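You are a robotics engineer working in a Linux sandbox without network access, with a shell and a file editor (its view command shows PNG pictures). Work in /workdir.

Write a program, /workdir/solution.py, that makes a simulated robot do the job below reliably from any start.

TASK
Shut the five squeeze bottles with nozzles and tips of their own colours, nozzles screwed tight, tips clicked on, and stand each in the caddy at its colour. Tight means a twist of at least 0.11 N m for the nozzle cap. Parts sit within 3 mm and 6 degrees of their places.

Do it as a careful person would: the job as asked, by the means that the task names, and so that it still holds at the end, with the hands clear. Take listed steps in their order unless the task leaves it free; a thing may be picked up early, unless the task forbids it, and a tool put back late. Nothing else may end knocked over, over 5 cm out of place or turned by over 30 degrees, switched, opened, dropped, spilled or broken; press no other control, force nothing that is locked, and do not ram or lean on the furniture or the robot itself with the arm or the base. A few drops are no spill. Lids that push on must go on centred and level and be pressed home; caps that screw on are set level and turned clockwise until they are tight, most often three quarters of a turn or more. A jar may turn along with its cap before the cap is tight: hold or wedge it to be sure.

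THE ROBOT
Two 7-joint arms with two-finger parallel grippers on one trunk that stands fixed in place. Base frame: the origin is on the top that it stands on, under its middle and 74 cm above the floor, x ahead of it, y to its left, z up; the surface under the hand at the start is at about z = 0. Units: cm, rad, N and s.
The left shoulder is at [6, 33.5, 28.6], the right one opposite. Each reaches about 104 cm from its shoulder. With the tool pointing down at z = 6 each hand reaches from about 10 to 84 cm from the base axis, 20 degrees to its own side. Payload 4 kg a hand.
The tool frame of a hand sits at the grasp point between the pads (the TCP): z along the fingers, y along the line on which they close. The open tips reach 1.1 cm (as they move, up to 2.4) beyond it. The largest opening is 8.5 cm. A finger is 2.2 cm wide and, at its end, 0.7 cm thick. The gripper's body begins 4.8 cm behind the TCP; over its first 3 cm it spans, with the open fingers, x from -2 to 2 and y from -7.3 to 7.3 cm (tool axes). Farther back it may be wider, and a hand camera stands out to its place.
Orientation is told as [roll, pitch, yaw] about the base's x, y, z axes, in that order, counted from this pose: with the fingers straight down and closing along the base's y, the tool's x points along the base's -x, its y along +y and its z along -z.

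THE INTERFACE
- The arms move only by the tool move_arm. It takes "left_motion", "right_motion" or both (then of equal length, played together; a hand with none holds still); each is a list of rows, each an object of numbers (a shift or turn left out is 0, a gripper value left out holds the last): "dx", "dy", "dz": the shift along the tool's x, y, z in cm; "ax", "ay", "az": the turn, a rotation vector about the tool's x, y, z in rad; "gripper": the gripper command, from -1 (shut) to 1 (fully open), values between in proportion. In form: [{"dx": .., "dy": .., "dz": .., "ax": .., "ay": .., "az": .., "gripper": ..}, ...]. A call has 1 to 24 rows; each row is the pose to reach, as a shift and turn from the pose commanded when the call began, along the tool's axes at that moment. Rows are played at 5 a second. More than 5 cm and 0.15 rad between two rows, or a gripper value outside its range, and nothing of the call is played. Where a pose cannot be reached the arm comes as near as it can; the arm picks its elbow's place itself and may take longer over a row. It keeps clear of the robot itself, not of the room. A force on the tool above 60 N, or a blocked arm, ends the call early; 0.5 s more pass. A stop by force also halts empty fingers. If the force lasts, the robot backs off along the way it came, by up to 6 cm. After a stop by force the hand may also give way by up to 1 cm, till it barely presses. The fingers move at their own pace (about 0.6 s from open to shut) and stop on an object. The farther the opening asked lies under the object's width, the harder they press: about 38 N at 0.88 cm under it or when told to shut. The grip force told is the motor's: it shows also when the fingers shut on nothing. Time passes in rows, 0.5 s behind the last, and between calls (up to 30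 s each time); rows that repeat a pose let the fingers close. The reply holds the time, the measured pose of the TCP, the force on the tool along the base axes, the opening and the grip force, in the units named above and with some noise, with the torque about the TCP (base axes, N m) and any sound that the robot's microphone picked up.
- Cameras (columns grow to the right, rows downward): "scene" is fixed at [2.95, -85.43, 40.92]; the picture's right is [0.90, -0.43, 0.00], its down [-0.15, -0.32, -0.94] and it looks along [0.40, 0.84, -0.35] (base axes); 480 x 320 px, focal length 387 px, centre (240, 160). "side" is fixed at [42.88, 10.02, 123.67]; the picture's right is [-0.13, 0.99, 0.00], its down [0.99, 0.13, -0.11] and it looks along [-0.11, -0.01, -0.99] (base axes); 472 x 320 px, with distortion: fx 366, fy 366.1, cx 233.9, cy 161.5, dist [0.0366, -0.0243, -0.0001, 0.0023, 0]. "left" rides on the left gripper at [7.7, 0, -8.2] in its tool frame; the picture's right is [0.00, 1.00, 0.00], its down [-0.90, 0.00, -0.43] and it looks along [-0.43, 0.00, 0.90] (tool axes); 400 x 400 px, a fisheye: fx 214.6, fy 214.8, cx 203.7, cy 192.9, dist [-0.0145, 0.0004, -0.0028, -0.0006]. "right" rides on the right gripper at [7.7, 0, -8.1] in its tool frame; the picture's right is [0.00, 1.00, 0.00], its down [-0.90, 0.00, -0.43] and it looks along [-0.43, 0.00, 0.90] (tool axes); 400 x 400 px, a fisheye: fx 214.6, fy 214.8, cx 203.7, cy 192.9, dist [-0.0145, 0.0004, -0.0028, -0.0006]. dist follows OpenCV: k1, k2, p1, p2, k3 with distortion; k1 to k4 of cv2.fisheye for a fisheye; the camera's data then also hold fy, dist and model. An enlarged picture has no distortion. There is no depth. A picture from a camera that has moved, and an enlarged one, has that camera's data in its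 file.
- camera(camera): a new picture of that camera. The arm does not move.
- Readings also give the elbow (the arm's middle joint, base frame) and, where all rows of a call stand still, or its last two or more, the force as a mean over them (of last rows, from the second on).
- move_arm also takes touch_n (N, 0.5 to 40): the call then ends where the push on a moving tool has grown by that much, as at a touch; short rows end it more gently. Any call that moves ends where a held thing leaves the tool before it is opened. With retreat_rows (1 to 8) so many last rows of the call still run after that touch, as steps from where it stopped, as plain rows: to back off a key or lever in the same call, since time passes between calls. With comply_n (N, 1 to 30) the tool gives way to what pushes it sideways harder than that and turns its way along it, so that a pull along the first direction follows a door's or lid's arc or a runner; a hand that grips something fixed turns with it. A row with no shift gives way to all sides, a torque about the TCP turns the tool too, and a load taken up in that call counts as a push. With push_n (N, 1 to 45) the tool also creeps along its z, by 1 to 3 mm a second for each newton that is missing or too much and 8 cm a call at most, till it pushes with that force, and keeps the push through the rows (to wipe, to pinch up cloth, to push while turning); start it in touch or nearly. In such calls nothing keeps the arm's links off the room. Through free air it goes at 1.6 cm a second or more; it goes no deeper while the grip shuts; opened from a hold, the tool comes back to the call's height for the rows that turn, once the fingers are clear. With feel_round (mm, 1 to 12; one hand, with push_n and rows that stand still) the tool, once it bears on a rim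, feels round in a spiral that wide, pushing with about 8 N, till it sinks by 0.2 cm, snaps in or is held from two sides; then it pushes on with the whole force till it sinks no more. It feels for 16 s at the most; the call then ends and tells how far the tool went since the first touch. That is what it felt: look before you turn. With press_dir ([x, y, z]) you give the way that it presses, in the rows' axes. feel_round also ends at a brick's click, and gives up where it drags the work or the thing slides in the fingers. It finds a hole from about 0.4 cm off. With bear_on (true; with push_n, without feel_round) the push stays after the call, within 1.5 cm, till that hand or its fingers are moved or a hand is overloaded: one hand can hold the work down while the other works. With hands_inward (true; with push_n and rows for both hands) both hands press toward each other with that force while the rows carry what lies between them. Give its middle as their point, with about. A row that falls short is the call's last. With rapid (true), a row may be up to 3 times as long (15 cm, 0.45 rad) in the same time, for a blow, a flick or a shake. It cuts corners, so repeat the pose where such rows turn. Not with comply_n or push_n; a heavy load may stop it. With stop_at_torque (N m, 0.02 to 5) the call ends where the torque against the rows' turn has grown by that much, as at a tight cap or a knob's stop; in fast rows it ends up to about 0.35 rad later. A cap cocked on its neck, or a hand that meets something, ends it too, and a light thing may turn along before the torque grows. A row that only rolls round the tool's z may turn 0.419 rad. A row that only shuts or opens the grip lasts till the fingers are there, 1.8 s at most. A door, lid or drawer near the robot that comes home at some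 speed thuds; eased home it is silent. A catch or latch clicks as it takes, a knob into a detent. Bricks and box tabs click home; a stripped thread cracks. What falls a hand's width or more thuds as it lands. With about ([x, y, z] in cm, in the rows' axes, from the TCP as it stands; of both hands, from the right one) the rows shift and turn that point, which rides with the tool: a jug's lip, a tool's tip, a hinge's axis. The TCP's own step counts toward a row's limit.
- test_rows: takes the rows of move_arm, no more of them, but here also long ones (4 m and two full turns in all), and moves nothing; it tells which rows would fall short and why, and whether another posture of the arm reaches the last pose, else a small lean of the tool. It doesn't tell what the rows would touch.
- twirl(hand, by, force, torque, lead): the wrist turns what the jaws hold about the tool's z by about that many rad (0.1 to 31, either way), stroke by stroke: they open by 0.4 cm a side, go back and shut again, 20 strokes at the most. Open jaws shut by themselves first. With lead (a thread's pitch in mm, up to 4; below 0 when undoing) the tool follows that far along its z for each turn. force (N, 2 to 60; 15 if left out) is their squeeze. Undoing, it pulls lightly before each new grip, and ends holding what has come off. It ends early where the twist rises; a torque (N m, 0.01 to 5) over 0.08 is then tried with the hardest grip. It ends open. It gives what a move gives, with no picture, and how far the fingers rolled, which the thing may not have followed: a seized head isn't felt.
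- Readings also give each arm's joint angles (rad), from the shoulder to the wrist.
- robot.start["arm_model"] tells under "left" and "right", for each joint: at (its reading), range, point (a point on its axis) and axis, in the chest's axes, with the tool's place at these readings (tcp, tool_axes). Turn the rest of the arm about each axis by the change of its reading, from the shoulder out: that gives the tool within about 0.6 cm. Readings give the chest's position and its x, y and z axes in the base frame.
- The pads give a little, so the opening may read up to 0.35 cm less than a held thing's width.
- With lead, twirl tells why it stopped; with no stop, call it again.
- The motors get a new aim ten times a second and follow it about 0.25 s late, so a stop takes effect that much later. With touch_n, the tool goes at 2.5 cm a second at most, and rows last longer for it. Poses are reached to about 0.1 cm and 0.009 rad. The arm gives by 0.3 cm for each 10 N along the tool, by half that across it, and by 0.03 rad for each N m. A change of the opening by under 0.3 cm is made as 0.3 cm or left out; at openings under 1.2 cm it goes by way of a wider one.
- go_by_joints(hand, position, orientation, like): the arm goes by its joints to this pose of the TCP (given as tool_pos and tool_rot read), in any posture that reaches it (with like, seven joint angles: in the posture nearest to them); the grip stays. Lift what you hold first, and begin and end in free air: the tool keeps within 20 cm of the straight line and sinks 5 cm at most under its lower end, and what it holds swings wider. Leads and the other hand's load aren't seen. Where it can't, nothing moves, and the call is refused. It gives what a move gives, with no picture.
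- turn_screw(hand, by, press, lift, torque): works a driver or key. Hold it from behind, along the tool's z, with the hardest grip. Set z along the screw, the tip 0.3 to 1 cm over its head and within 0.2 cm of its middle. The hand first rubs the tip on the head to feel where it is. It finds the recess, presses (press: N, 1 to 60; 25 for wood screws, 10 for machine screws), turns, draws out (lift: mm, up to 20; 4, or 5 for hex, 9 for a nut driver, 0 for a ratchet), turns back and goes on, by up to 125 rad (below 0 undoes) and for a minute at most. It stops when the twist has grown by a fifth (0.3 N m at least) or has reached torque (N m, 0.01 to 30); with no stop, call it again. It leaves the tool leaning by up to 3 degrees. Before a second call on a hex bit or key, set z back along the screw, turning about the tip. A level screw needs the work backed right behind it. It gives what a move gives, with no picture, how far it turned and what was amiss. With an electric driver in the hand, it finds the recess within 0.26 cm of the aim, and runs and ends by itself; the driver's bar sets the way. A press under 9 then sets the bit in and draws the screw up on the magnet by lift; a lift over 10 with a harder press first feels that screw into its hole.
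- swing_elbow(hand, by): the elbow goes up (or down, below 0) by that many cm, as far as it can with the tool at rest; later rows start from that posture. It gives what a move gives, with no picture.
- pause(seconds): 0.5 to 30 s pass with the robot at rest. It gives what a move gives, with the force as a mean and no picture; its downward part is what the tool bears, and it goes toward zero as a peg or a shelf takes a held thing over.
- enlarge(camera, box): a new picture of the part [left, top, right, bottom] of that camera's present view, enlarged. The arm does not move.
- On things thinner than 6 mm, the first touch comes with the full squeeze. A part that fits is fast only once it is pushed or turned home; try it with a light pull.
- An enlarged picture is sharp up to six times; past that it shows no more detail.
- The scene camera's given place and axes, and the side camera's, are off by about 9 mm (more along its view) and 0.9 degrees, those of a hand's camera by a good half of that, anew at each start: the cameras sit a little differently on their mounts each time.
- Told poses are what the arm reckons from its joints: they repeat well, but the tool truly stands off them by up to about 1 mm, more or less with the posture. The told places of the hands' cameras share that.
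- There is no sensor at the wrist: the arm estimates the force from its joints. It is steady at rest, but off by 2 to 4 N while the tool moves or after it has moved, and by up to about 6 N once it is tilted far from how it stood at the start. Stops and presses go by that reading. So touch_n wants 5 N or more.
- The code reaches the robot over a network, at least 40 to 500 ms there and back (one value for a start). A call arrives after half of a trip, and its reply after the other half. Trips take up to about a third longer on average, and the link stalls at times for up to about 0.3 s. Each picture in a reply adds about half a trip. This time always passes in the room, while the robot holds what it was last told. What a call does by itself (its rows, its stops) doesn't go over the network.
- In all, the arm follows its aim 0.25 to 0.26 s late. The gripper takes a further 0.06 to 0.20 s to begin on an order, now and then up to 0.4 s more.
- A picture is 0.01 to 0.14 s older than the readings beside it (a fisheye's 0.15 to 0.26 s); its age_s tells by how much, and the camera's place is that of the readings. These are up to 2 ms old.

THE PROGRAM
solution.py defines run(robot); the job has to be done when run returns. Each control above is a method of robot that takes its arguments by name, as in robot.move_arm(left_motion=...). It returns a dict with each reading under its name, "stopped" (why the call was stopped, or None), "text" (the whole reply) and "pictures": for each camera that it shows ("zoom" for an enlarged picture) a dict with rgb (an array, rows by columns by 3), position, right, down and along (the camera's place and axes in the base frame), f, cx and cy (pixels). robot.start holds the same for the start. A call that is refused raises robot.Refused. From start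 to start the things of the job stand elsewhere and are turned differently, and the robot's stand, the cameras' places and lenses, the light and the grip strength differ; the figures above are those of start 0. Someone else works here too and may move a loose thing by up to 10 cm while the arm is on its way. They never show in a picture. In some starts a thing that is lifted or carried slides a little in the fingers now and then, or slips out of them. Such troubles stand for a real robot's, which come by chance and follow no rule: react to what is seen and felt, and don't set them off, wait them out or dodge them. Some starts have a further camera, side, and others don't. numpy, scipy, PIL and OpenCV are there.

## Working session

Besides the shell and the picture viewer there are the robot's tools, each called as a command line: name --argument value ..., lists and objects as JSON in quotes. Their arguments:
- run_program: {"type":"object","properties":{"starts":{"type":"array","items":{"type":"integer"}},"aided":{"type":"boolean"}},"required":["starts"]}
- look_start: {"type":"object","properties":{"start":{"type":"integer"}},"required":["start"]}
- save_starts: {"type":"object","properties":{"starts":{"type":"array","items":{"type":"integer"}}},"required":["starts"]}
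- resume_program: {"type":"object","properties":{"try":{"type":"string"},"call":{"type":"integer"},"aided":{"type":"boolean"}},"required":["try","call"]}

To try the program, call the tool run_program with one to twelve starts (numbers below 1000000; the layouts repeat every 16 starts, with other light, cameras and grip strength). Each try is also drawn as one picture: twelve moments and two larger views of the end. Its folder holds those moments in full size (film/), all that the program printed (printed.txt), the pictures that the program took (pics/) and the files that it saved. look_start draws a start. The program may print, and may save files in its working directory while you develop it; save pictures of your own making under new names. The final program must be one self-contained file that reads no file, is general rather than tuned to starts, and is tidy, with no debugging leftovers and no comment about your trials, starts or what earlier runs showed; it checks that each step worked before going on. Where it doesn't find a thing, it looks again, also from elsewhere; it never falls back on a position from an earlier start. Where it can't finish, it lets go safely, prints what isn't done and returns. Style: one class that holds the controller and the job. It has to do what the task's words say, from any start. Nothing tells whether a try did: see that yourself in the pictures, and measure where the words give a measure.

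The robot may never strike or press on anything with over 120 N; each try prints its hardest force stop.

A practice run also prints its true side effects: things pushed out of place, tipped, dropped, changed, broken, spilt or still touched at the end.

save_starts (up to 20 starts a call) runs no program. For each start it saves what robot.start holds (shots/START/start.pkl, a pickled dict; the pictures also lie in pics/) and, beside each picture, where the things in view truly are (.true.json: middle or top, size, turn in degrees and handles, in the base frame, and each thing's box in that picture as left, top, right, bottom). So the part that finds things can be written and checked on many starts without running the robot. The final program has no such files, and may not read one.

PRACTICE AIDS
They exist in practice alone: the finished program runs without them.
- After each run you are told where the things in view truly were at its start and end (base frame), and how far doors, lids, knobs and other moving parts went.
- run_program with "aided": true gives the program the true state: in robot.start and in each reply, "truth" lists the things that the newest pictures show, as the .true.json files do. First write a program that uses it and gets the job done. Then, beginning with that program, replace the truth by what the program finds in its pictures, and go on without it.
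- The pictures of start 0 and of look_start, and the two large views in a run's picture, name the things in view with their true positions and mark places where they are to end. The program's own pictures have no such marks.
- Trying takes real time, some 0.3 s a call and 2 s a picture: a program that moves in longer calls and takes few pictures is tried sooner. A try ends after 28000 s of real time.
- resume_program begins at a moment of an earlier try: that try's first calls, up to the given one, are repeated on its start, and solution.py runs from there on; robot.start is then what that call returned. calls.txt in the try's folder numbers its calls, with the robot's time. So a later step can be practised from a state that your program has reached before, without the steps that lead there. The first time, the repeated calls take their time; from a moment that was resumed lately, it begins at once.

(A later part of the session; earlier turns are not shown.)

```bash
cd /workdir && cat src/40_hand.py
```

```text
    # ------------------------------------------------------------------ picking up and putting down

    @staticmethod
    def pinch(point, axes, bite, width):
        """The tool pose that has the point between its pads, a bite over their lowest corner."""
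        up, reach = axes[2] * [1, 0, 1], finger_reach(width)
        line = np.array([-1.1 * np.sign(up[0]), 0, reach]) + bite * up + np.outer(np.linspace(-4, 4, 161), [up[2], 0, -up[0]])
        on_pad = (np.abs(line[:, 0]) <= 1.1) & (line[:, 2] <= reach)
        return pose_of(point - axes @ line[on_pad].mean(0), axes)

    def from_top(self, thing, azimuth, tilt=0.):
        """The pose and width of a grasp on a standing thing; a bottle with a tight nozzle is taken by that."""
        if thing.kind != 'bottle':
            radius, height, bite = RADIUS[thing.kind], .9, .7
            if thing.axis[2] < 0:
                height = .85 if thing.kind == 'nozzle' else 1.
                bite = 1. if thing.kind == 'nozzle' else .7
        elif TIGHT_NOZZLE in thing.mounted:
            radius, height, bite = RADIUS['nozzle'], 10.7, .7
        else:
            radius, height, bite = RADIUS['bottle'], 8., .5 if thing.mounted else 1.4
        axes = turn_between(UP, thing.axis * np.sign(thing.axis[2])) @ tool_axes(azimuth, tilt)
        return self.pinch(thing.base + height * thing.axis, axes, bite, 2 * radius), 2 * radius

    def grasps_across(self, thing, radius, holds, most_tilt, manners):
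        """Grasps across a lying thing at these heights along it; a manner is a bite, a roll round its axis and a cost."""
        support, azimuth = self.support(thing), azimuth_of(thing.axis)
        slope = np.arcsin(thing.axis[2]) if thing.kind == 'bottle' else 0
        tilts = range(-most_tilt, most_tilt + 1, 15)
        for (rank, hold), side, tilt, (bite, roll, cost) in itertools.product(enumerate(holds), (0, 1), tilts, manners):
            point = thing.base + hold * thing.axis
            bite = min(bite, point[2] - support - .2 - (radius + 1) * abs(np.sin(roll)))
            axes = tool_axes(azimuth + side * np.pi, np.radians(tilt) - (-1) ** side * slope)
            if bite > .25:
                rolled = pose_of(point, turn(roll * thing.axis)) @ self.pinch(np.zeros(3), axes, bite, 2 * radius)
                yield rolled, 2 * radius, cost + abs(tilt) / 45 + .35 * rank + .3 * side

    def grasps_askew(self, part, manners):
        """Grasps at an angle to a lying part; a manner is a tilt of the hand and a shift of the pads off the part's middle."""
        radius, support, azimuth = RADIUS[part.kind], self.support(part), azimuth_of(part.axis)
        point, skin = part.base + .9 * part.axis, surface(part, .2)
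        for skew, (tilt, aside) in itertools.product(np.arange(36) * np.pi / 18, manners):
            if abs(np.sin(skew)) > .1:
                pose = self.pinch(point + aside * heading(azimuth + skew), tool_axes(azimuth + skew, np.radians(tilt)),
                                  point[2] - support - .2, 2 * radius)
                x, y, _ = carried(np.linalg.inv(pose), skin).T
                low, high = y[np.abs(x) < 1.4].min(), y[np.abs(x) < 1.4].max()
                yield (shifted(pose, (low + high) / 2 * pose[:3, 1]), high - low,
                       2 + abs(tilt) / 45 + abs(aside) + (high - low - 2 * radius) / 2 + abs(np.sin(2 * skew)))

    def grasps(self, thing):
        """Ways to take the thing, as (pose, width, cost).

        Beside something tall, the hand can lean away round a lying thing's axis.  A part in a tight corner can also
        be taken askew, which serves to move it elsewhere.
        """
        if stands(thing):
            for azimuth, tilt in itertools.product(np.arange(24) * np.pi / 12, (0, -22, 22, -45, 45)):
                yield *self.from_top(thing, azimuth, np.radians(tilt)), abs(tilt) / 25
            return
        holds = {'bottle': (HOLD_HEIGHT, 7, 2.5), 'nozzle': (.9, 1.3, .5), 'tip': (1.15, 1.55, .7, 1.95)}[thing.kind]
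        manners = [(1.8, 0, 0), (.3, 0, 1.5), (.8, -.26, 2), (.8, .26, 2), (.45, -.47, 3), (.45, .47, 3)]
        yield from self.grasps_across(thing, RADIUS[thing.kind], holds, 45, manners)
        if thing.kind != 'bottle':
            tilts = 0, -15, 15, -25, 25, -35, 35, -45, 45, -55, 55
            yield from self.grasps_askew(thing, [(0, -.6), (0, .6)] + [(tilt, 0) for tilt in tilts])

    def slight_grasps(self, thing):
        """Ways to take a lying bottle by its thin end, or a part by its edge: not to lift it, but to tow it into the open."""
        if stands(thing):
            return []
        if thing.kind == 'bottle':
            hold, radius = (13., RADIUS['tip']) if thing.mounted else (10.8, NECK[0][1])
            rolls = 0, -.26, .26, -.5, .5, -.62, .62, -.75, .75, -.85, .85
            manners = [(bite, roll, 2 * abs(roll) + 2 * (.8 - bite)) for bite in (.8, .35) for roll in rolls]
            grasps = self.grasps_across(thing, radius, [hold], 60, manners)
        else:
            grasps = self.grasps_askew(thing, [(sign * tilt, sign * aside) for sign in (-1, 1)
                                               for tilt in (0, 12, 20, 28, 45, 55) for aside in (.6, .95, 1.2)])
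        skin, shifts = surface(thing, .3), self.ways_out(thing)
        return [(pose, width, cost) for pose, width, cost in grasps
                if not in_hand(carried(np.linalg.inv(pose), skin), width + .2).any() and any(self.towings(pose, width, shifts))]

    def ways_out(self, thing):
        """The level shifts that bring the thing into the open without touching anything more, the best first."""
        own = (np.maximum(self.stand, pillar(*MAST_BRACKET)) > 0) | (map_points()[..., 0] < 0)
        rooms = [room_beside(own), room_beside((np.abs(self.heights - self.support(thing)) > .5) & ~own)]
        skin, options = surface(thing, .4), []
        for azimuth, length in itertools.product(np.arange(24) * np.pi / 12, (2, 4, 6, 9, 12)):
            steps = np.outer(np.linspace(0, length, 2 * length + 1), heading(azimuth))
            gaps = np.array([room[cells(skin + steps[:, None])].min(-1) for room in rooms])
            if gaps[:, -1].min() > max(0, gaps[:, 0].min() + 1) and (gaps > np.minimum(gaps[:, :1], .5) - .25).all():
                options.append((.15 * length - min(gaps[:, -1].min(), 4.5), steps[-1]))
        return [shift for _, shift in sorted(options, key=lambda option: option[0])]

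    def towings(self, pose, width, shifts):
        """Those of the shifts that leave the hand clear as it tows from that pose and backs off, each with its poses."""
        opening = round(width, 1) + .6
        for shift in shifts if self.hand_room(pose, opening) > 0 else ():
            poses = [shifted(pose, share * shift) for share in np.linspace(0, 1, 13)]
            poses += [backed(poses[-1], by) for by in (4, 9)]
            if self.hand_room(np.array(poses), opening).min() > 0:
                yield Record(shift=shift, poses=poses)

    def choose_grasp(self, hands, thing, suits, near=None, slight=False):
        """The best grasp that is clear, within reach and suits what is to follow; None if there is none.

        Grasps that are turned like the pose near come first.
        """
        def first_cost(grasp):
            pose, _, cost = grasp
            return cost + (0 if near is None else 3 * min(1., np.linalg.norm(pose[:3, :3] - near[:3, :3])))

        self.redraw(without=key_of(thing))
        best, verdicts = None, {}
        for grasp in sorted(self.slight_grasps(thing) if slight else self.grasps(thing), key=first_cost):
            (pose, width, _), cost = grasp, first_cost(grasp)
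            if best and cost > best.cost:
                break
            path = np.array([backed(pose, by) for by in (0, 1, 2.5, 5, 8, 12)])
            gaps = list(itertools.takewhile(lambda gap: self.hand_room(path, round(width, 1) + 2 * gap).min() > 0, (0, .3, .5, .75, 1.1)))
            if len(gaps) < 2:
                continue
            poses, held = [backed(pose, 12), backed(pose, 5), pose, shifted(pose, 10 * UP)], moved(thing, np.linalg.inv(pose))
            for hand in hands:
                total = cost + 1.5 * (1.1 - gaps[-1]) + min(self.postures(hand, poses)[1], default=np.inf)
                manner = hand, *np.round(np.r_[held.axis, held.base], 1)
                if total < (best.cost if best else np.inf):
                    if manner not in verdicts:
                        verdicts[manner] = suits(hand, held)
                    if verdicts[manner]:
                        best = Record(hand=hand, pose=pose, poses=poses, width=width, cost=total,
                                      opening=width + 2 * np.clip(gaps[-1] - .2, .3, .8))
        self.redraw()
        return best

    def approach(self, hands, key, suits, slight=False):
        """Brings a hand over the thing and looks at it until the grasp is sure; None if no grasp suits."""
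        for _ in range(7):
            if key in self.lost:
                self.search(key)
            thing = self.things[key]
            grasp = self.choose_grasp(hands, thing, suits, slight=slight)
            if not grasp:
                return None
            hand, radius = grasp.hand, {'bottle': 10, 'nozzle': 4.5, 'tip': 3.5}[thing.kind]
            centre = middle(thing) + thing.axis * 2 * bool(thing.mounted)
            self.grip(hand, grasp.opening)
            try:
                self.travel(hand, grasp.poses)
                views = [self.close_view(hand, centre, radius)]
                seen = self.examine(thing, views)
                if seen:
                    self.go(hand, grasp.poses[1])
                    views.append(self.close_view(hand, centre, radius))
                    seen = self.examine(thing, views)
            except NoWay:
                continue
            if not seen:
                self.doubt(key)
                continue
            self.things[key] = seen
            grasp = self.choose_grasp([hand], seen, suits, grasp.pose, slight)
            if grasp:
                shift, twist = self.error_to(hand, grasp.poses[1])
                if np.linalg.norm(shift) < 2.5 and np.linalg.norm(twist) < .3:
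                    return grasp
            self.go(hand, backed(self.tool(hand), 7))
        self.doubt(key)
        raise Setback(f'no sure grasp on the {key[1]} {key[0]} was found')

    def take(self, grasp, key):
        """Goes down from over the thing and shuts the fingers on it."""
        hand, thing = grasp.hand, self.things[key]
        if abs(self.opening(hand) - grasp.opening) > .3:
            self.grip(hand, grasp.opening)
        self.go(hand, backed(grasp.pose, 4), .1)
        if self.feel(hand, grasp.pose) > .25 or not self.close_on(hand, min(grasp.width, 2 * RADIUS[thing.kind]), grasp.width):
            self.failures[hand].append(grasp.pose)
            if self.opening(hand) < .5:
                self.doubt(key)
            raise Setback(f'the {hand} hand did not get the {key[1]} {key[0]}', thing.base)
        self.take_hold(hand, self.things.pop(key))
        self.held[hand] = between_pads(self.held[hand])
        self.redraw()

    def pick(self, hands, key, suits):
        """Picks the thing up and tells with which hand; None if no grasp suits."""
        grasp = self.approach(hands, key, suits)
        if not grasp:
            return None
        hand = grasp.hand
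        self.take(grasp, key)
        self.lift(hand, shifted(self.tool(hand), 4 * UP + self.off_stand(self.load(hand))))
        self.check_load(hand)
        return hand

    def off_stand(self, thing):
        """The level shift that takes a thing far enough from the robot's stand for a way to begin there."""
        for centre, radius, _ in self.posts:
            offset = min((surface(thing, .5) - centre) * [1, 1, 0], key=np.linalg.norm)
            if np.linalg.norm(offset) < radius + 1:
                return unit(offset) * (radius + 1.2) - offset
        return np.zeros(3)

    def close_on(self, hand, *widths):
        """Shuts the fingers and tells whether they stop at that width, or between those widths."""
        return min(widths) - .4 < self.grip(hand, 0) < max(widths) + .2

    def check_load(self, hand):
        """Looks at how the load sits between the fingers now; it may have turned or sunk, but cannot have risen."""
        thing = self.load(hand)
        view = self.close_view(hand, middle(thing), {'bottle': 10, 'nozzle': 4, 'tip': 3}[thing.kind])
        (seen,), share = self.track([thing], [view], [(.1, .15, .03)])
        if share > .4 and middle(seen)[2] < middle(thing)[2] + .6:
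            self.take_hold(hand, seen)
            self.held[hand] = between_pads(self.held[hand])

    @staticmethod
    def placing(held, point, up, spin):
        """The tool pose that has the held thing's base at the point and its axis along up."""
        axes = frame_about(up) @ turn(spin * UP) @ frame_about(held.axis).T
        return pose_of(point - axes @ held.base, axes)

    def puttings(self, hand, held, upright, stations):
        """The ways to put a held thing down, standing or lying, at each station in turn; the easiest first.

        A small part may also be set down aslant, to tip over flat.
        """
        width = self.grip_width[hand] if self.held[hand] else 2 * RADIUS[held.kind]
        flat = unit(held.axis * held.axis[2] - UP + [1e-6, 0, 0])
        ups = [held.axis] if upright else [flat] + [unit(flat - UP)] * int(held.kind != 'bottle' and flat[2] > -.8)
        rests = [Record(axis=up, base=middle(held) + up * ((surface(held, .3) - middle(held)) @ up).min()) for up in ups]
        for place in stations:
            plans = []
            for (rank, rest), spin in itertools.product(enumerate(rests), np.arange(16) * np.pi / 8):
                pose = self.placing(rest, place, UP, spin)
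                drop = max(0, place[2] + .2 - carried(pose, hand_points(width)[0])[:, 2].min())
                poses = [shifted(pose, (drop + 6) * UP), shifted(pose, drop * UP), backed(shifted(pose, drop * UP), 9)]
                if drop < 1.5 and self.hand_room(np.array(poses + [backed(poses[1], 4)]), width + 1.8).min() > 0:
                    plans += [Record(poses=poses, cost=cost + rank, place=place, drop=drop, result=self.at_rest(moved(held, pose)))
                              for cost in self.postures(hand, poses)[1][:1]]
            yield from sorted(plans, key=lambda plan: plan.cost)[:6]

    def stations_for(self, thing, upright):
        return self.stations({'bottle': 3 if upright else 7, 'nozzle': 3.5, 'tip': 2.5}[thing.kind])

    def put_down(self, hand, upright=None, handy=bool):
        """Puts the hand's load on a free place, if possible so that it is handy there.

        Unless told, a bottle that is held from above is to stand, and all else is to lie.
        """
        held = self.held[hand]
        stays_up = held.kind == 'bottle' and held.axis[2] < -.6
        for upright in (stays_up, not stays_up) if upright is None else (upright,):
            plans = list(self.puttings(hand, held, upright, self.stations_for(held, upright)))
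            if plans:
                break
        else:
            raise Setback('there is no place to put it down')
        plans.sort(key=lambda plan: plan.cost > 3)
        plan = next((plan for plan in plans if handy(plan.result)), plans[self.random.integers(len(plans))])
        self.blocked.append(plan.place)
        self.travel(hand, plan.poses)
        self.check_load(hand)
        plan = min(self.puttings(hand, self.held[hand], upright, [plan.place]), default=plan,
                   key=lambda other: np.linalg.norm(other.poses[0] - plan.poses[0]))
        self.travel(hand, plan.poses)
        depth = .15 if plan.drop else 1.2
        if (self.feel(hand, shifted(plan.poses[1], .8 * UP), .5) > .5
                or self.feel(hand, shifted(plan.poses[1], -depth * UP), .12) > depth + .7):
            self.go(hand, plan.poses[0])
            raise Setback('the place was not free', plan.place)
        self.blocked.pop()
        self.release(hand, 9)

    def at_rest(self, thing):
        """The thing as it comes to stand or lie when it is let go just over its support."""
        rested = pointed(thing, UP * np.sign(thing.axis[2]) if stands(thing) else heading(azimuth_of(thing.axis)))
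        return moved(rested, pose_of((self.support(thing) - lowest(rested)) * UP))

    def release(self, hand, retreat, slack=1.5):
        thing = self.let_go(hand)
        self.things[key_of(thing)] = self.at_rest(thing)
        self.redraw()
        self.grip(hand, self.opening(hand) + slack)
        self.go(hand, backed(self.tool(hand), retreat))

    def relocate(self, key, handy):
        """Moves a thing to a free place where it is handy, and tells whether it could; a standing bottle stays standing if it can."""
        thing = self.things[key]
        for upright in (True, False) if thing.kind == 'bottle' and stands(thing) else (False,):
            stations = self.stations_for(thing, upright)
            hand = self.pick(self.free_hands(), key, lambda hand, held: any(self.puttings(hand, between_pads(held), upright, stations)))
            if hand:
                self.put_down(hand, upright, handy)
                return True
        return False

    def tow(self, key):
        """Drags a hemmed-in thing into the open by what little of it can be gripped, and tells whether it could."""
        grasp = self.approach(self.free_hands(), key, anyhow, slight=True)
        if not grasp:
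            return False
        hand = grasp.hand
        self.redraw(without=key)
        towing = next((towing for towing in self.towings(grasp.pose, grasp.width, self.ways_out(self.things[key]))
                       if len(self.postures(hand, grasp.poses[:2] + towing.poses)[0])), None)
        self.redraw()
        if not towing:
            self.failures[hand].append(grasp.pose)
            return False
        self.take(grasp, key)
        self.feel(hand, shifted(self.tool(hand), towing.shift + .15 * UP), .5)
        self.release(hand, 9, slack=.9)
        return True

    def grasp_cost(self, hands, key, things):
        """How hard the thing would be to take if the table held these things."""
        actual, self.things = self.things, things
        grasp = self.choose_grasp(hands, actual[key], anyhow)
        self.things = actual
        self.redraw()
        return grasp.cost if grasp else np.inf

    def rearrange(self, hands, key, suits):
        """Moves a thing to where these hands find a grasp that suits; or else moves a neighbour that hems it in, or tows it out."""
        if self.relocate(key, lambda result: self.choose_grasp(hands, result, suits)):
            return
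        centre = middle(self.things[key])
        neighbours = sorted(self.things.keys() - self.lost - {key},
                            key=lambda other: np.linalg.norm(surface(self.things[other], 1.)[:, :2] - centre[:2], axis=1).min())
        in_way = next((neighbour for count, neighbour in enumerate(neighbours[:7], 1) if self.grasp_cost(
            self.free_hands(), key, {other: self.things[other] for other in neighbours[count:]}) < np.inf), None)
        if (in_way and self.relocate(in_way, lambda result: np.linalg.norm(middle(result) - centre) > 16)) or self.tow(key):
            return
        if key[0] == 'tip':
            self.doubt(key)
        raise OutOfReach(f'the {key[1]} {key[0]} cannot be grasped')

    def fetch(self, hands, key, suits):
        """Picks the thing up and tells with which hand; where no grasp suits, only rearranges it."""
        return self.pick(hands, key, suits) or self.rearrange(hands, key, suits)
```

```bash
cd /workdir && cat src/50_job.py
```

```text
    # ------------------------------------------------------------------ work on the bottle in the left hand

    def plan_beside_left(self, held, point, up, offsets, opening, wound_back=False):
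        """Poses of the right hand that put its load at the point, shifted by each offset, clear of the holding left hand.

        A wrist that is wound back has room for a long clockwise turn.
        """
        holding = self.joints('left') if self.left_is_ready() else self.postures('left', [HOLD_POSE])[0][0]
        options = []
        for spin in np.arange(24) * np.pi / 12:
            pose = self.placing(held, point, up, spin)
            poses = [shifted(pose, offset * up) for offset in offsets]
            joints, costs = self.postures('right', poses)
            if len(joints) and self.hand_room(np.array(poses), opening).min() > 1:
                camera = unit((carried(pose, LENS[None])[0] - point) * [1, 1, 0])
                cost = costs[0] + 1.5 * (camera @ HOLD_POSE[:3, 2]) ** 2 + 3 * wound_back * max(0, 2.1 - joints[0, 6])
                options.append((cost, spin, poses))
        theirs = cKDTree(carried(self.forward('left', holding)[0], np.concatenate(hand_points(5.5))))
        for _, _, poses in sorted(options, key=lambda option: option[:2]):
            if theirs.query(carried(np.array(poses), np.concatenate(hand_points(opening))).reshape(-1, 3))[0].min() > .65:
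                return poses
        return None

    def left_is_ready(self):
        return np.linalg.norm(self.error_to('left', HOLD_POSE)[0]) < 3

    def present_bottle(self):
        if not self.left_is_ready():
            self.travel('left', [HOLD_POSE], together=True)

    def expected_bottle(self):
        return self.load('left') if self.left_is_ready() else moved(self.held['left'], HOLD_POSE)

    def look_with_both(self, point, radius):
        return [self.close_view(hand, point, radius) for hand in HANDS]

    def fit_to_both(self, things, views, leeways, camera_leeway=.12):
        """A held bottle and a part, if any, as both cameras show them; the larger the leeway, the more the right one counts."""
        fitted, share = self.track(things, views, leeways, camera_leeway, slides=(1.2, 2.2))
        if share < .35:
            raise Setback(f'the {things[0].colour} bottle does not look as it should')
        return fitted

    def sits_on(self, bottle, state):
        """Whether the left camera shows that part on the bottle in its hand."""
        kind, height = state
        part = thing_of(kind, bottle.colour, bottle.base + height * bottle.axis, bottle.axis)
        (seen,), share = self.track([part], [self.close_view('left', bottle.base + 11.5 * bottle.axis, 6)], [(.15, .15, .02)])
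        return share > .45 and np.linalg.norm(seen.base - part.base) < 1

    def look_at_work(self):
        """Looks at the bottle in the left hand; gives the part that the right hand holds over it, or else its topmost part.

        The pads keep the bottle's middle in place, but it may turn between them.
        """
        bottle, part = self.load('left'), self.held['right'] and self.load('right')
        mounted, leeways = bottle.mounted, [(.04, .2, .015), (.2, .2, .03)]
        views = self.look_with_both(bottle.base + 11.5 * bottle.axis, 6)
        if part:
            bottle, part = self.fit_to_both([bottle, part], views, leeways)
        else:
            bottle, = self.fit_to_both([bottle], views, [(.04, .2, .04)])
            if mounted:
                bottle, part = self.fit_to_both(taken_apart(bottle), views, leeways)
        if mounted and not self.held['right']:
            height, aside = off_axis(part.base, bottle)
            if not self.sits_on(bottle, mounted[-1]) or np.linalg.norm(aside) > .6 or abs(height - mounted[-1][1]) > 1.2:
                if mounted[-1] in (LOOSE_NOZZLE, LOOSE_TIP):
                    self.part_fell_off(self.held['left'], WORK_FOOT)
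                raise Setback(f'the {part.colour} {part.kind} is not on the bottle')
        bottle.mounted = mounted
        self.take_hold('left', bottle)
        return part

    def lay_out_parts(self, colour):
        """While both hands are free, finds the parts of that colour and brings them within the right hand's reach."""
        for key in [key for key in (('nozzle', colour), ('tip', colour)) if key in self.things]:
            with contextlib.suppress(OutOfReach):
                if key in self.lost:
                    self.search(key)
                if self.grasp_cost(['right'], key, self.things) > 7:
                    self.rearrange(['right'], key, anyhow)

    def hold_up_lying(self, colour):
        """The left hand picks the bottle up by its waist and holds it upright."""
        def by_waist(hand, held):
            bottle = moved(held, HOLD_POSE)
            return bottle.axis[2] > .995 and np.linalg.norm(bottle.base - WORK_FOOT) < .5

        if self.fetch(['left'], ('bottle', colour), by_waist):
            self.travel('left', [HOLD_POSE])
            self.at_work = True
            self.check_load('left')

    def hold_up_standing(self, colour):
        """The right hand fetches the bottle and hands it to the left one."""
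        def handover(hand, held):
            return -.75 > held.axis[2] and self.plan_beside_left(held, WORK_FOOT, UP, (0, 8), 5.6)

        if not self.fetch(['right'], ('bottle', colour), handover):
            return
        poses = self.plan_beside_left(self.held['right'], WORK_FOOT, UP, (0, 8), 5.6)
        if not poses:
            raise Setback('the bottle cannot be handed over')
        self.travel('right', poses)
        self.travel('left', [backed(HOLD_POSE, 7), HOLD_POSE], together=True)
        self.grip('left', 7)
        for back in (4, 0):
            bottle = self.load('right')
            bottle, = self.fit_to_both([bottle], self.look_with_both(middle(bottle) + bottle.axis, 9), [(.1, .1, .015)], .04)
            self.take_hold('right', bottle)
            if angle_between(bottle.axis, UP) > .05 or np.linalg.norm(bottle.base - WORK_FOOT) > .15:
                self.go('right', self.aligned('right', WORK_FOOT, UP), .1)
            self.go('left', backed(HOLD_POSE, back), .1)
        if not self.close_on('left', 2 * RADIUS['bottle']):
            raise Setback('the left hand did not get the bottle')
        self.take_hold('left', self.load('right'))
        self.held['right'], self.at_work = None, True
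        self.grip('right', self.opening('right') + 1.5)
        self.go('right', backed(self.tool('right'), 8))
        self.look_at_work()

    def aligned(self, hand, point, up):
        """The nearest tool pose that has the load's base at the point and its axis along up."""
        load = self.load(hand)
        rotation = turn_between(load.axis, up)
        return pose_of(point - rotation @ load.base, rotation) @ self.tool(hand)

    def mount(self, state, colour):
        """Sets a nozzle on the bottle's neck, or a tip on the nozzle's spout, and lets go."""
        kind, seat = state
        mouth = LENGTH['bottle'] if kind == 'nozzle' else TIGHT_NOZZLE[1] + LENGTH['nozzle']
        opening = 2 * RADIUS[kind] + 1.4

        def plan(held):
            bottle = self.expected_bottle()
            if held.axis[2] > .15 or abs(held.axis[1]) > .3:
                return None
            return self.plan_beside_left(held, bottle.base + seat * bottle.axis, bottle.axis, (11, mouth - seat + 1.5, 0), opening)

        if (kind, colour) in self.lost and self.sits_on(self.load('left'), state):
            self.lost.remove((kind, colour))
            del self.things[kind, colour]
            return self.held['left'].mounted.append(state)
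        if not self.fetch(['right'], (kind, colour), lambda hand, held: plan(held)):
            return
        poses = plan(self.held['right'])
        if not poses:
            raise Setback(f'the {kind} cannot be set on with this grasp')
        self.travel('right', poses, together=True)
        self.present_bottle()
        self.go('right', poses[1])
        for play in (.08, 0., .3):
            self.line_up(mouth, play)
            bottle, self.snapped = self.load('left'), False
            if self.feel('right', self.aligned('right', bottle.base + (seat - .25) * bottle.axis, bottle.axis), .1) < .62 * (mouth - seat):
                break
            self.go('right', shifted(self.tool('right'), 1.5 * bottle.axis))
        else:
            raise Setback(f'the {colour} {kind} does not go on')
        self.held['right'] = None
        self.held['left'].mounted.append(CLICKED_TIP if self.snapped and kind == 'tip' else state)
        self.grip('right', opening)
        self.go('right', shifted(self.tool('right'), 6 * bottle.axis))

    def line_up(self, mouth, play):
        """Brings the part in the right hand just over the mouth at that height on the bottle.

        Shadows blur the part's sides, so it counts as lying off the middle of the pads by that play at the most.
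        """
        for _ in range(4):
            self.take_hold('right', self.look_at_work())
            self.held['right'] = between_pads(self.held['right'], play)
            bottle, part = self.load('left'), self.load('right')
            along, aside = off_axis(part.base, bottle)
            if np.linalg.norm(aside) < .12 and along < mouth + 1 and angle_between(part.axis, bottle.axis) < .06:
                break
            self.go('right', self.aligned('right', bottle.base + (mouth + .55) * bottle.axis, bottle.axis), .06)

    def grasp_top(self, by_nozzle, wound_back=False):
        """The right hand takes hold of the bottle in the left one from above, by its nozzle or by its body."""
        def grasp(bottle, azimuth=0.):
            return self.from_top(thing_of('bottle', bottle.colour, bottle.base, bottle.axis,
                                          [TIGHT_NOZZLE] if by_nozzle else bottle.mounted), azimuth)

        bottle = self.expected_bottle()
        pose, width = grasp(bottle)
        poses = self.plan_beside_left(moved(bottle, np.linalg.inv(pose)), bottle.base, bottle.axis, (11, 6, 0), width + 1.8, wound_back)
        if not poses:
            raise Setback('the right hand cannot reach the top of the bottle')
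        self.travel('right', poses, together=True)
        self.present_bottle()
        self.grip('right', width + 1.8)
        self.go('right', poses[1])
        self.look_at_work()
        pose = grasp(self.load('left'), azimuth_of(self.tool('right')[:3, 0]))[0]
        self.go('right', backed(pose, 5), .08)
        if self.feel('right', pose, .4) > .3 or not self.close_on('right', width):
            raise Setback('the right hand did not get hold of the top of the bottle')

    def turn_nozzle(self, angle, rows, sink=0., **options):
        """Turns the right hand clockwise and follows the thread; tells why it was stopped, if it was."""
        motion = [{'az': turned, 'dz': sink + turned * THREAD_PITCH / (2 * np.pi)} for turned in np.linspace(0, angle, rows).tolist()]
        return self.call('move_arm', right_motion=motion, **options)['stopped']

    def twist(self):
        """The clockwise twist on the nozzle as both arms reckon it, apart from a constant error."""
        return (self.reading['right_moment'][2] - self.reading['left_moment'][2]) / 2

    def turn_stroke(self):
        """Turns the nozzle by one stroke; tells how far the hand turned, and whether the nozzle stood firm against it.

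        The wrist eases off after a stop, so a short last turn draws the nozzle up again.
        """
        self.grasp_top(by_nozzle=True, wound_back=True)
        start, firm = azimuth_of(self.tool('right')[:3, 0]), False
        if self.turn_nozzle(STROKE, 24, sink=.15, stop_at_torque=TIGHTENING_TORQUE):
            eased = self.twist()
            self.turn_nozzle(.25, 6)
            firm = self.twist() - eased > .2
        angle = (start - azimuth_of(self.tool('right')[:3, 0]) + .5) % (2 * np.pi) - .5
        self.grip('right', 2 * RADIUS['nozzle'] + 1.8)
        self.go('right', backed(self.tool('right'), 6))
        return angle, firm

    def screw_on(self):
        """Turns the nozzle until it is felt to be tight and seen to be down the thread.

        The arms reckon the twist only roughly, so a firm stop short of the thread's length counts only if it comes again.
        """
        turned, firm_stops = 0., 0
        for _ in range(8):
            angle, firm = self.turn_stroke()
            turned, firm_stops = turned + angle, firm_stops + 1 if firm else 0
            if firm_stops > 1 or turned > THREAD_ANGLE + 2 * STROKE * (not firm):
                self.held['left'].mounted = [TIGHT_NOZZLE]
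                nozzle, bottle = self.look_at_work(), self.load('left')
                if off_axis(nozzle.base, bottle)[0] < TIGHT_NOZZLE[1] + .05 and angle_between(nozzle.axis, bottle.axis) < .08:
                    return self.go('right', backed(self.tool('right'), 7))
                self.held['left'].mounted = [LOOSE_NOZZLE]
        raise Setback('the nozzle is not tight yet')

    def set_aside(self):
        """The right hand takes the bottle from the left one and stands it on the table."""
        self.grasp_top(by_nozzle=TIGHT_NOZZLE in self.held['left'].mounted)
        self.take_hold('right', self.load('left'))
        self.held['left'], self.at_work = None, False
        self.grip('left', 7)
        self.go('left', backed(self.tool('left'), 7))
        self.put_down('right')

    # ------------------------------------------------------------------ work on the table

    def press_tip(self, colour):
        """Presses the tip with the shut fingers, harder step by step, until it clicks."""
        def straight_down(hand, held):
            return held.axis[2] < -.99

        key = 'bottle', colour
        grasp = self.approach(HANDS, key, straight_down) or self.rearrange(HANDS, key, straight_down)
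        if not grasp or LOOSE_TIP not in self.things[key].mounted:
            return
        hand, bottle = grasp.hand, self.things[key]
        contact = pose_of(bottle.base + (LOOSE_TIP[1] + LENGTH['tip'] + finger_reach(0)) * UP, grasp.pose[:3, :3])
        self.go(hand, backed(contact, 2), .08)
        self.grip(hand, 0)
        self.snapped = False
        self.feel(hand, backed(contact, -.7), .12)
        present = self.error_to(hand, contact)[0][2] > -.5
        for force in (14, 22, 30, 38, 45):
            if present and not self.snapped:
                self.call('move_arm', **{f'{hand}_motion': [{}] * 7}, push_n=force)
        self.go(hand, backed(contact, 3))
        if not present:
            self.part_fell_off(bottle, bottle.base)
        if not self.snapped:
            raise Setback(f'the {colour} tip did not click')
        bottle.mounted[-1] = CLICKED_TIP

    def plan_standing(self, hand, held, colour):
        """Poses that take the held bottle from over the caddy down into its hole; None if there are none."""
        floor = self.seat(colour)
        options = []
        for spin in np.arange(24) * np.pi / 12:
            pose = self.placing(held, floor, UP, spin)
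            poses = [shifted(pose, rise * UP) for rise in (17, 10, 4, 0)] + [backed(pose, 9)]
            room = [self.hand_room(np.array(poses + [backed(pose, 4)]), opening).min() > 0 for opening in (4.4, 5.2)]
            costs = self.postures(hand, poses)[1]
            if room[0] and len(costs):
                camera = unit((carried(pose, LENS[None])[0] - floor) * [1, 1, 0]) @ self.caddy.pose[:3, 1]
                options.append((costs[0] + abs(camera + .75) + (not room[1]), spin, poses))
        return min(options, key=lambda option: option[:2])[2] if options else None

    def seat(self, colour):
        return self.hole(self.caddy.pose, self.caddy.slots[colour]) - (CADDY_SIZE[2] - CADDY_FLOOR) * UP

    def in_caddy(self, colour):
        key = 'bottle', colour
        if key in self.lost or key not in self.things:
            return False
        bottle = self.things[key]
        return CLICKED_TIP in bottle.mounted and bottle.axis[2] > .99 and np.linalg.norm(bottle.base - self.seat(colour)) < .8

    def sight_hole(self, hand, colour):
        """Sets the caddy's place right by the rim of this colour's hole; tells whether that hole is there."""
        hole = self.hole(self.caddy.pose, self.caddy.slots[colour])
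        view = self.close_view(hand, hole, 7.5)
        origins, rays = self.rays(view, self.project(view, hole + HOLE_RADIUS * CIRCLE))
        bottles = [self.load(hand)] + [thing for key, thing in self.things.items() if key[0] == 'bottle' and key not in self.lost]
        ring = CIRCLE[np.min([ray_distance(origins, rays, b.base, b.axis, painted_pieces(b)) for b in bottles], 0) > .3]
        if len(ring) < 14:
            return False
        centre = hole
        for span, width in ((1.2, .25), (.2, .08)):
            centres = centre + np.array(list(itertools.product(*[np.linspace(-span, span, 21)] * 2, [0])))
            contrast = self.rim_contrast([view], centres, width, ring)
            centre = centres[np.argmax(contrast)]
        pose = shifted(self.caddy.pose, centre - hole)
        if contrast.max() < .15 or max(self.labels_seen([view], pose)) < .3:
            return False
        self.caddy.pose = pose
        return True

    def stand_in_caddy(self, colour):
        hand = self.fetch(HANDS, ('bottle', colour), lambda hand, held: held.axis[2] < -.6 and self.plan_standing(hand, held, colour))
        if not hand:
            return
        poses = self.plan_standing(hand, self.held[hand], colour)
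        if not poses:
            raise Setback('the hole cannot be reached with this grasp')
        self.travel(hand, poses)
        for rise in (11, 4):
            if not self.sight_hole(hand, colour):
                raise Setback(f'the {colour} hole is not where it was', self.seat(colour))
            self.check_load(hand)
            self.go(hand, self.aligned(hand, self.seat(colour) + rise * UP, UP), .06)
        target = self.aligned(hand, self.seat(colour) - .3 * UP, UP)
        if self.feel(hand, target, .2) > .6:
            self.call('move_arm', **{f'{hand}_motion': [{}] * 6}, push_n=12, feel_round=4, press_dir=(-self.tool(hand)[2, :3]).tolist())
        if self.load(hand).base[2] > CADDY_FLOOR + .4:
            self.go(hand, shifted(self.tool(hand), 8 * UP))
            raise Setback(f'the {colour} bottle does not go into its hole', self.seat(colour))
        self.release(hand, 9)

    # ------------------------------------------------------------------ the job

    def advance(self, colour):
        """Takes the next step for this colour."""
        key = 'bottle', colour
        if self.at_work:
            mounted = self.held['left'].mounted
            if self.giving_up or len(mounted) == 2:
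                self.set_aside()
            elif mounted == [LOOSE_NOZZLE]:
                self.screw_on()
            else:
                self.mount(LOOSE_TIP if mounted else LOOSE_NOZZLE, colour)
        elif key in self.lost:
            self.search(key)
        elif not stands(self.things[key]):
            self.lay_out_parts(colour)
            self.hold_up_lying(colour)
        elif CLICKED_TIP in self.things[key].mounted:
            self.stand_in_caddy(colour)
        elif LOOSE_TIP in self.things[key].mounted:
            self.press_tip(colour)
        else:
            self.lay_out_parts(colour)
            self.hold_up_standing(colour)

    def among_things(self, hand):
        """Whether the fingers are down by the table or by the other hand's load."""
        tcp, other = self.tool(hand)[:3, 3], OTHER[hand]
        return tcp[2] < 19 or bool(self.held[other] and np.linalg.norm(surface(self.load(other), 1.) - tcp, axis=1).min() < 5)

    def recover(self, setback):
        """Backs the empty hands off, takes stock, and puts down all but the bottle that is held for work."""
        for hand in HANDS:
            if not self.held[hand] and self.among_things(hand):
                self.grip(hand, min(self.opening(hand) + 1.2, FULL_OPENING))
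                self.move(hand, backed(self.tool(hand), 7))
        if setback.place is not None:
            self.take_stock(setback.place)
        for hand in ('right', 'left'):
            if self.held[hand] and not (hand == 'left' and self.at_work):
                self.put_down(hand)

    def empty_hands(self):
        """The last resort: lowers each load from where it is until it rests, and lets go."""
        for hand in HANDS:
            with contextlib.suppress(Setback):
                while self.held[hand]:
                    if self.feel(hand, shifted(self.tool(hand), -5 * UP), .25) > .5:
                        self.release(hand, 7)

    def finish(self, colour):
        """Works on one colour until it is done, or too much has gone wrong with it."""
        self.giving_up, setbacks, pending = False, 0, None
        for steps in range(50):
            try:
                if pending:
                    self.recover(pending)
                    pending = None
                if self.in_caddy(colour) or (self.giving_up and not self.at_work):
                    return
                self.advance(colour)
            except Setback as setback:
                print(f'{colour}: {setback}')
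                setbacks, pending = setbacks + 1, setback
                self.giving_up |= isinstance(setback, OutOfReach)
            self.giving_up |= setbacks > 7 or steps > 35
            if setbacks > 12:
                break
        self.empty_hands()

    def run(self):
        try:
            self.first_look()
            for _ in range(5):
                for colour in self.order():
                    self.finish(colour)
                self.take_stock(self.caddy.pose[:3, 3])
                if not self.undone():
                    break
                self.update(self.survey())
            for hand in HANDS:
                self.make_way(hand)
        except (Setback, ValueError) as trouble:
            print(f'stopped: {trouble}')
            self.empty_hands()
        undone = self.undone()
        print('not done: ' + ', '.join(undone) if undone else 'all five bottles are shut and stand in the caddy')

    def order(self):
        """The colours still to do, in a handy order.

        First come those with parts that a full caddy would hem in, then standing bottles and those near the middle.
        """
        full = self.things | {colour: thing_of('bottle', colour, self.seat(colour), UP, [TIGHT_NOZZLE, CLICKED_TIP]) for colour in COLOURS}

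        def priority(colour):
            if ('bottle', colour) in self.lost:
                return np.inf
            bottle = self.things['bottle', colour]
            hemmed_in = any(self.grasp_cost(HANDS, key, full) > 1.5 + self.grasp_cost(HANDS, key, self.things)
                            for key in self.things.keys() - self.lost if key[1] == colour)
            return np.linalg.norm(bottle.base - WORK_FOOT) + 40 * (not stands(bottle)) - 100 * hemmed_in
        return sorted(self.undone(), key=priority)

    def undone(self):
        return [colour for colour in COLOURS if not self.in_caddy(colour)]


def run(robot):
    BottleJob(robot).run()
```

```bash
cd /workdir && cat p_tow.py && cat src/35_stock.py
```

```text
for n in ('tow', 'take'): wrap(n, 200, 2)
_wo = BottleJob.ways_out
def ways_out(self, *a):
    r = _wo(self, *a); return r
BottleJob.ways_out = ways_out
def layings(self, hand, held, target):
    options = []
    rest = Record(axis=unit(held.axis * held.axis[2] - UP + [1e-6, 0, 0]), base=middle(held))
    pose = self.placing(rest, middle(target) + .05 * UP, UP, 0.)
    pose = self.placing(rest, middle(target) + .05 * UP, UP, azimuth_of(target.axis) - azimuth_of(moved(held, pose).axis))
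    poses = [shifted(pose, 8 * UP), pose, backed(pose, 9)]
    return poses if len(self.postures(hand, poses)[1]) and self.hand_room(backed(pose, .1), 2 * RADIUS[held.kind] + 1.5) > 0 else None
def lay_against(self, key, centre, axis, normal):
    thing = self.things[key]
    for sign in (1, -1):
        target = pointed(thing, sign * axis); target = moved(target, pose_of(centre + RADIUS[key[0]] * UP - middle(target)))
        g = self.choose_grasp(self.free_hands(), target, anyhow, slight=True)
        if g: break
    else: raise Setback('probe: no slight grasp at the target')
    shift = 7 * normal; near = moved(target, pose_of(shift))
    flat = lambda hand, held: abs(held.axis[2]) < .8 and abs(held.axis[1]) < .05 and layings(self, hand, held, near)
    hand = None
    for _ in range(4):
        hand = hand or self.fetch(self.free_hands(), key, flat)
    poses = hand and layings(self, hand, self.held[hand], near)
    if not poses: raise Setback('probe cannot lay')
    self.travel(hand, poses); self.feel(hand, poses[1], .4); self.release(hand, 9)
    full = self.slight_grasps
    self.slight_grasps = lambda t: [x for x in full(t) if np.linalg.norm(x[0][:3, :3] - g.pose[:3, :3]) < .25 and np.linalg.norm(x[0][:3, 3] - middle(t) - g.pose[:3, 3] + middle(target)) < .9]
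    try: grasp = self.approach([g.hand], key, anyhow, slight=True)
    finally: del self.slight_grasps
    if not grasp: raise Setback('probe cannot push')
    seen = self.things[key]; self.take(grasp, key)
    rot = turn_between(heading(azimuth_of(seen.axis)), target.axis)
    self.feel(g.hand, pose_of((middle(target) - rot @ middle(seen)) * [1, 1, 0], rot) @ self.tool(g.hand), .4)
    self.release(g.hand, 9, .9); self.search(key)
    log('LAID', show(self.things[key]), 'off', middle(self.things[key]) - middle(target))
def forced(self, key, keep):
    full = self.slight_grasps
    self.slight_grasps = lambda t: [g for g in full(t) if keep(t, g[0])]
    before = middle(self.things[key])
    try:
        ok = self.tow(key); planned = middle(self.things[key]); self.search(key)
        print(key, 'tow', ok, 'planned', planned - before, 'seen', middle(self.things[key]) - before)
    except Setback as e: print(key, 'tow setback', e); self.recover(e)
    del self.slight_grasps
def MAIN(self):
    self.first_look()
    C = self.caddy.pose; normal = C[:3, 1] * -np.sign(C[0, 1]); along = C[:3, 0]
    colour = next(c for c in COLOURS if all(not stands(self.things[k, c]) for k in SHAPES))
    mode = int(self.caddy.pose[0, 3] > 36.5) + int(self.caddy.pose[1, 3] > 12)
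    print('mode', mode, colour)
    for c in COLOURS:
        k = 'bottle', c
        if mode < 2 and np.linalg.norm(self.things[k].base[:2] - [13, 24]) < 14: self.relocate(k, lambda r: r.base[1] < 0)
    for k, t in list(self.things.items()):
        if mode < 2 and k[0] != 'bottle' and np.linalg.norm(t.base[:2] - [17, 19]) < 10: self.relocate(k, lambda r: r.base[1] < 0)
    if mode == 2:
        forced(self, ('bottle', colour), lambda t, p: abs(p[2, 1]) > .6)
        forced(self, ('bottle', colour), lambda t, p: abs(p[2, 1]) < .3 and abs(p[:3, 2] @ t.axis) > .6)
        for c in COLOURS:
            if not stands(self.things['tip', c]):
                lo, hi = {'pink': (0, .1), 'yellow': (.3, .5), 'orange': (.15, .4), 'teal': (.65, .75), 'purple': (.75, 1)}[c]
                forced(self, ('tip', c), lambda t, p: lo <= abs(p[2, 0]) <= hi and abs(p[:3, 1] @ t.axis) > .95
                       and np.linalg.norm((self.pinch(middle(t), p[:3, :3], .45, 1.3) - p)[:2, 3]) > 1.05)
        for c in list(COLOURS)[:3]:
            if not stands(self.things['nozzle', c]): forced(self, ('nozzle', c), lambda t, p: abs(p[2, 0]) > .3 and abs(p[:3, 1] @ t.axis) > (.9 if c != 'pink' else .3))
        return
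    if mode == 1:
        for kind, at in (('tip', -6), ('nozzle', 4)):
            try: lay_against(self, (kind, colour), C[:3, 3] * [1, 1, 0] + (4.1 + RADIUS[kind]) * normal + at * along, along, normal)
            except Setback as e: print('lay', kind, e); self.recover(e)
    else:
        def stop(colour): raise KeyboardInterrupt
        self.stand_in_caddy = stop
        with contextlib.suppress(KeyboardInterrupt): self.finish(colour)
        del self.stand_in_caddy
        key = 'bottle', colour
        hand = self.pick(HANDS, key, lambda hand, held: any(self.puttings(hand, between_pads(held), False, self.stations(7))))
        self.put_down(hand, False)
    out = heading(np.radians(-50))
    try: lay_against(self, ('bottle', colour), self.shoulder['left'] * [1, 1, 0] + 6.8 * out, np.cross(UP, out), heading(np.radians(-55)))
    except Setback as e: print('lay bottle', e); self.recover(e)
    self.finish(colour); print(colour, 'in caddy', self.in_caddy(colour))

    # ------------------------------------------------------------------ taking stock

    def redraw(self, without=None):
        """Draws the height map anew from all that is known."""
        self.heights, self.swollen = self.furniture.astype(np.float32), {}
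        if self.caddy:
            self.heights[self.on_caddy(map_points())] = CADDY_SIZE[2]
        for key, thing in self.things.items():
            if key != without and key not in self.lost:
                points = surface(thing, .18)
                np.maximum.at(self.heights, cells(points), points[:, 2])

    def on_caddy(self, points):
        inside = (points[..., :2] - self.caddy.pose[:2, 3]) @ self.caddy.pose[:2, :2]
        return (np.abs(inside) < CADDY_SIZE[:2] / 2).all(-1)

    def look_from(self, hand, pose):
        """A list of the wide view from that pose, empty if the arm cannot get there."""
        if self.hand_room(pose, FULL_OPENING) < 2 or not len(self.postures(hand, [pose])[0]):
            return []
        try:
            self.travel(hand, [pose])
        except NoWay:
            return []
        return [self.wide_view(hand)]

    def survey(self):
        """Wide views of the whole table by the free hands, from somewhat different places each time."""
        shift = np.sin(np.array([2., 4., 5.]) * self.surveys) * [4, 6, 25]
        self.surveys += 1
        views = []
        for hand in ('right', 'left'):
            if not self.held[hand]:
                self.grip(hand, FULL_OPENING)
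                for *place, slant in SURVEY:
                    x, y, azimuth = (place + shift) * [1, SIDE[hand], SIDE[hand]]
                    pose = viewpoint(np.array([x, y, 0]), np.radians(azimuth), np.radians(slant), 42 + abs(slant) / 4.5)
                    views += self.look_from(hand, pose)
        return views

    def look_around(self, point, slant=20, distance=42):
        """Wide views of a place from three sides, by the nearer hand; by a free one if there is any."""
        free = self.free_hands()
        hand = min(free, key=lambda h: np.linalg.norm(point - self.shoulder[h]), default='right')
        if free:
            self.grip(hand, FULL_OPENING)
        views, sides = [], []
        while len(views) < 3:
            options = []
            for azimuth in np.arange(12) * np.pi / 6:
                pose = viewpoint(point, azimuth, np.radians(slant), distance)
                costs = self.postures(hand, [pose])[1]
                if len(costs) and all(heading(azimuth) @ heading(side) < .6 for side in sides):
                    options.append((costs[0], azimuth, pose))
            if not options:
                break
            _, azimuth, pose = min(options, key=lambda option: option[0])
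            sides.append(azimuth)
            views += self.look_from(hand, pose)
        return views

    def first_look(self):
        """Calibrates the cameras and finds the furniture and the things of the job."""
        self.furniture = np.interp(map_points()[..., 0], [50, 60, 70, 71], [14, 28, 28, 150])
        self.redraw()
        views = []
        for _ in range(3):
            views += self.survey()
            leaflet = self.find_leaflet(views, self.calibrate(views))
            self.caddy = leaflet and self.find_caddy(views)
            if self.caddy:
                break
        else:
            raise Setback('the leaflet or the caddy was not found')
        self.things = {(kind, colour): thing_of(kind, colour, WORK_FOOT, UP) for kind in SHAPES for colour in COLOURS}
        self.lost = set(self.things)
        self.furniture = np.max([leaflet.heights, self.find_wall(views, leaflet.foot + LEAFLET_SIZE[1]),
                                 self.find_boards(views), pillar(*MAST_BRACKET)], 0)
        self.update(views)

    def support(self, thing):
        """The height of the surface that the thing rests on: by the map, and by its own height where that is in doubt."""
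        points = surface(thing, .3)
        contact = points[points[:, 2] < lowest(thing) + .25].mean(0)
        under = self.furniture[cells(contact + (1.3 if thing.kind == 'bottle' else .9) * CIRCLE[::6])]
        levels = {BOARD_HEIGHT if 0 < height < 2.5 else 0 for height in under}
        if self.on_caddy(contact):
            levels = [CADDY_FLOOR, CADDY_SIZE[2]] + ([] if stands(thing) else list(levels))
        return min(levels, key=lambda level: abs(level - lowest(thing)))

    def settled(self, thing, views, support):
        """The thing brought to rest on its support, along the line on which the views see it."""
        level = levelled(thing)
        sight = np.sum([unit(self.camera(view)[:3, 3] - middle(thing)) for view in views], 0)
        level.base += sight / sight[2] * (support - lowest(level))
        return level

    def shown(self, thing, views):
        """The largest share of the thing at which one of the views shows its colour."""
        points = surface(thing, RADIUS[thing.kind] / 2)
        return max((self.coverage(view, thing.colour, points) for view in views), default=0)

    def find(self, like, views):
        """The likeliest place of a thing in these views, and how well it fits there."""
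        larger = [self.things[key] for key in [(kind, like.colour) for kind in SHAPES if RADIUS[kind] > RADIUS[like.kind]]
                  if key in self.things and key not in self.lost]
        larger += [self.load(hand) for hand in HANDS if self.held[hand]]
        low, high = PICTURE_AREA[like.kind]
        best = None, 0.
        for point, area, seen_in in self.spots(views, like.colour):
            if not low < area < high or (like.kind != 'bottle' and point[2] > 6.5):
                continue
            for thing, share in self.locate(like, point, views):
                level = levelled(thing)
                support = self.support(level)
                gap = abs(lowest(level) - support) / (2 if like.kind == 'bottle' else 1)
                if gap > .9 or any(np.linalg.norm(surface(other, .5) - middle(thing), axis=1).min() < .5 for other in larger):
                    continue
                score = (share + .25 * (like.kind == 'bottle') - .5 * gap ** 2 - max(0, .6 - self.shown(thing, views))
                         - .1 * (0 < level.axis[2] < 1) - .002 * np.linalg.norm(middle(thing) - middle(like))
                         - .15 * sum(key == key_of(like) and np.linalg.norm(at - middle(thing)) < 1.5 for key, at in self.misses))
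                if score > best[1]:
                    best = self.settled(thing, seen_in, support), score
        return best

    def update(self, views):
        """Looks in the views for all that is lost, or is not seen where it should be."""
        for kind, colour in itertools.product(SHAPES, COLOURS):
            key = kind, colour
            if key in self.things and (key in self.lost or self.shown(self.things[key], views) < .35):
                thing, score = self.find(self.things[key], views)
                if score > (.35 if key in self.lost else .6):
                    self.things[key] = thing
                    if key in self.lost and thing.mounted and thing.mounted[-1] in (LOOSE_NOZZLE, LOOSE_TIP):
                        if self.shown(taken_apart(thing)[-1], views) < .75 * self.shown(taken_apart(thing)[0], views):
                            self.part_fell_off(thing, thing.base)
                    self.lost.discard(key)
        self.redraw()

    def part_fell_off(self, bottle, where):
        kind, _ = bottle.mounted.pop()
        self.things[kind, bottle.colour] = thing_of(kind, bottle.colour, where, UP)
        self.lost.add((kind, bottle.colour))

    def doubt(self, key):
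        """Counts a thing as lost, and its last place against it, since a paint stain may have been taken for it."""
        self.misses.append((key, middle(self.things[key])))
        self.lost.add(key)

    def search(self, key):
        """Finds a thing again: round the place where it last was, then all over the table."""
        self.lost.add(key)
        self.update(self.look_around(middle(self.things[key]) * [1, 1, 0]))
        if key in self.lost:
            self.update(self.survey())
        if key in self.lost:
            self.misses = [miss for miss in self.misses if miss[0] != key]
            raise OutOfReach(f'the {key[1]} {key[0]} was not found')

    def take_stock(self, place):
        """Looks afresh at a place and at the caddy, since things may have been moved."""
        centre = self.caddy.pose[:3, 3] + CADDY_SIZE[2] * UP
        views = self.look_around(centre, 25, 44)
        if np.linalg.norm((place - centre)[:2]) > 12:
            views += self.look_around(place * [1, 1, 0])
        caddy = self.find_caddy(views)
        if not caddy and np.median(self.labels_seen(views, self.caddy.pose)) < .6:
            caddy = self.find_caddy(views + self.survey())
        caddy = caddy or self.caddy
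        for key, thing in self.things.items():
            if self.on_caddy(thing.base) and self.shown(thing, views) < .8:
                self.things[key] = moved(thing, caddy.pose @ np.linalg.inv(self.caddy.pose))
        self.caddy = caddy
        self.update(views)

    def examine(self, thing, views):
        """The thing as close views show it, or None if it is not about where it should be."""
        leeway = .3, .3, .003 if abs(thing.axis[2]) == 1 else .06
        (seen,), share = max((self.track([way], views, [leeway]) for way in look_alikes(thing)), key=lambda result: result[1])
        if share < .4 or self.shown(seen, views) < .2:
            return None
        seen = self.settled(self.right_way_round(seen, views), views, self.support(thing))
        near = np.linalg.norm(middle(seen) - middle(thing)) < (1.8 if thing.kind == 'bottle' else 1.)
        return seen if near else None

    def stations(self, radius):
        """Free and flat places on the table, the handiest first."""
        heights = np.maximum(self.heights, self.stand)
        steps = cv2.morphologyEx(heights, cv2.MORPH_GRADIENT, np.ones((3, 3), np.uint8)) > 0
        flat, low = (CELL * cv2.distanceTransform(np.uint8(~mask), cv2.DIST_L2, 5)
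                     for mask in (steps | (heights > 1), heights > 4.15))
        places = np.array([(x, y, 0.) for x in np.arange(15, 47) for y in np.arange(-30, 47)])
        at = cells(places)
        places[:, 2] = heights[at]
        cost = (np.linalg.norm(places - [27, -4, 0], axis=1) / 25 + .3 * np.maximum(0, radius + 2.5 - flat[at])
                + .2 * np.maximum(0, 11 - low[at]) + 100 * (flat[at] < radius)
                + 2 * sum(np.linalg.norm(places - place, axis=1) < 7 for place in self.blocked))
        chosen = []
        while len(chosen) < 8 and cost.min() < 100:
            chosen.append(places[cost.argmin()])
            cost[np.linalg.norm(places - chosen[-1], axis=1) < 7] = 100
        return chosen
```

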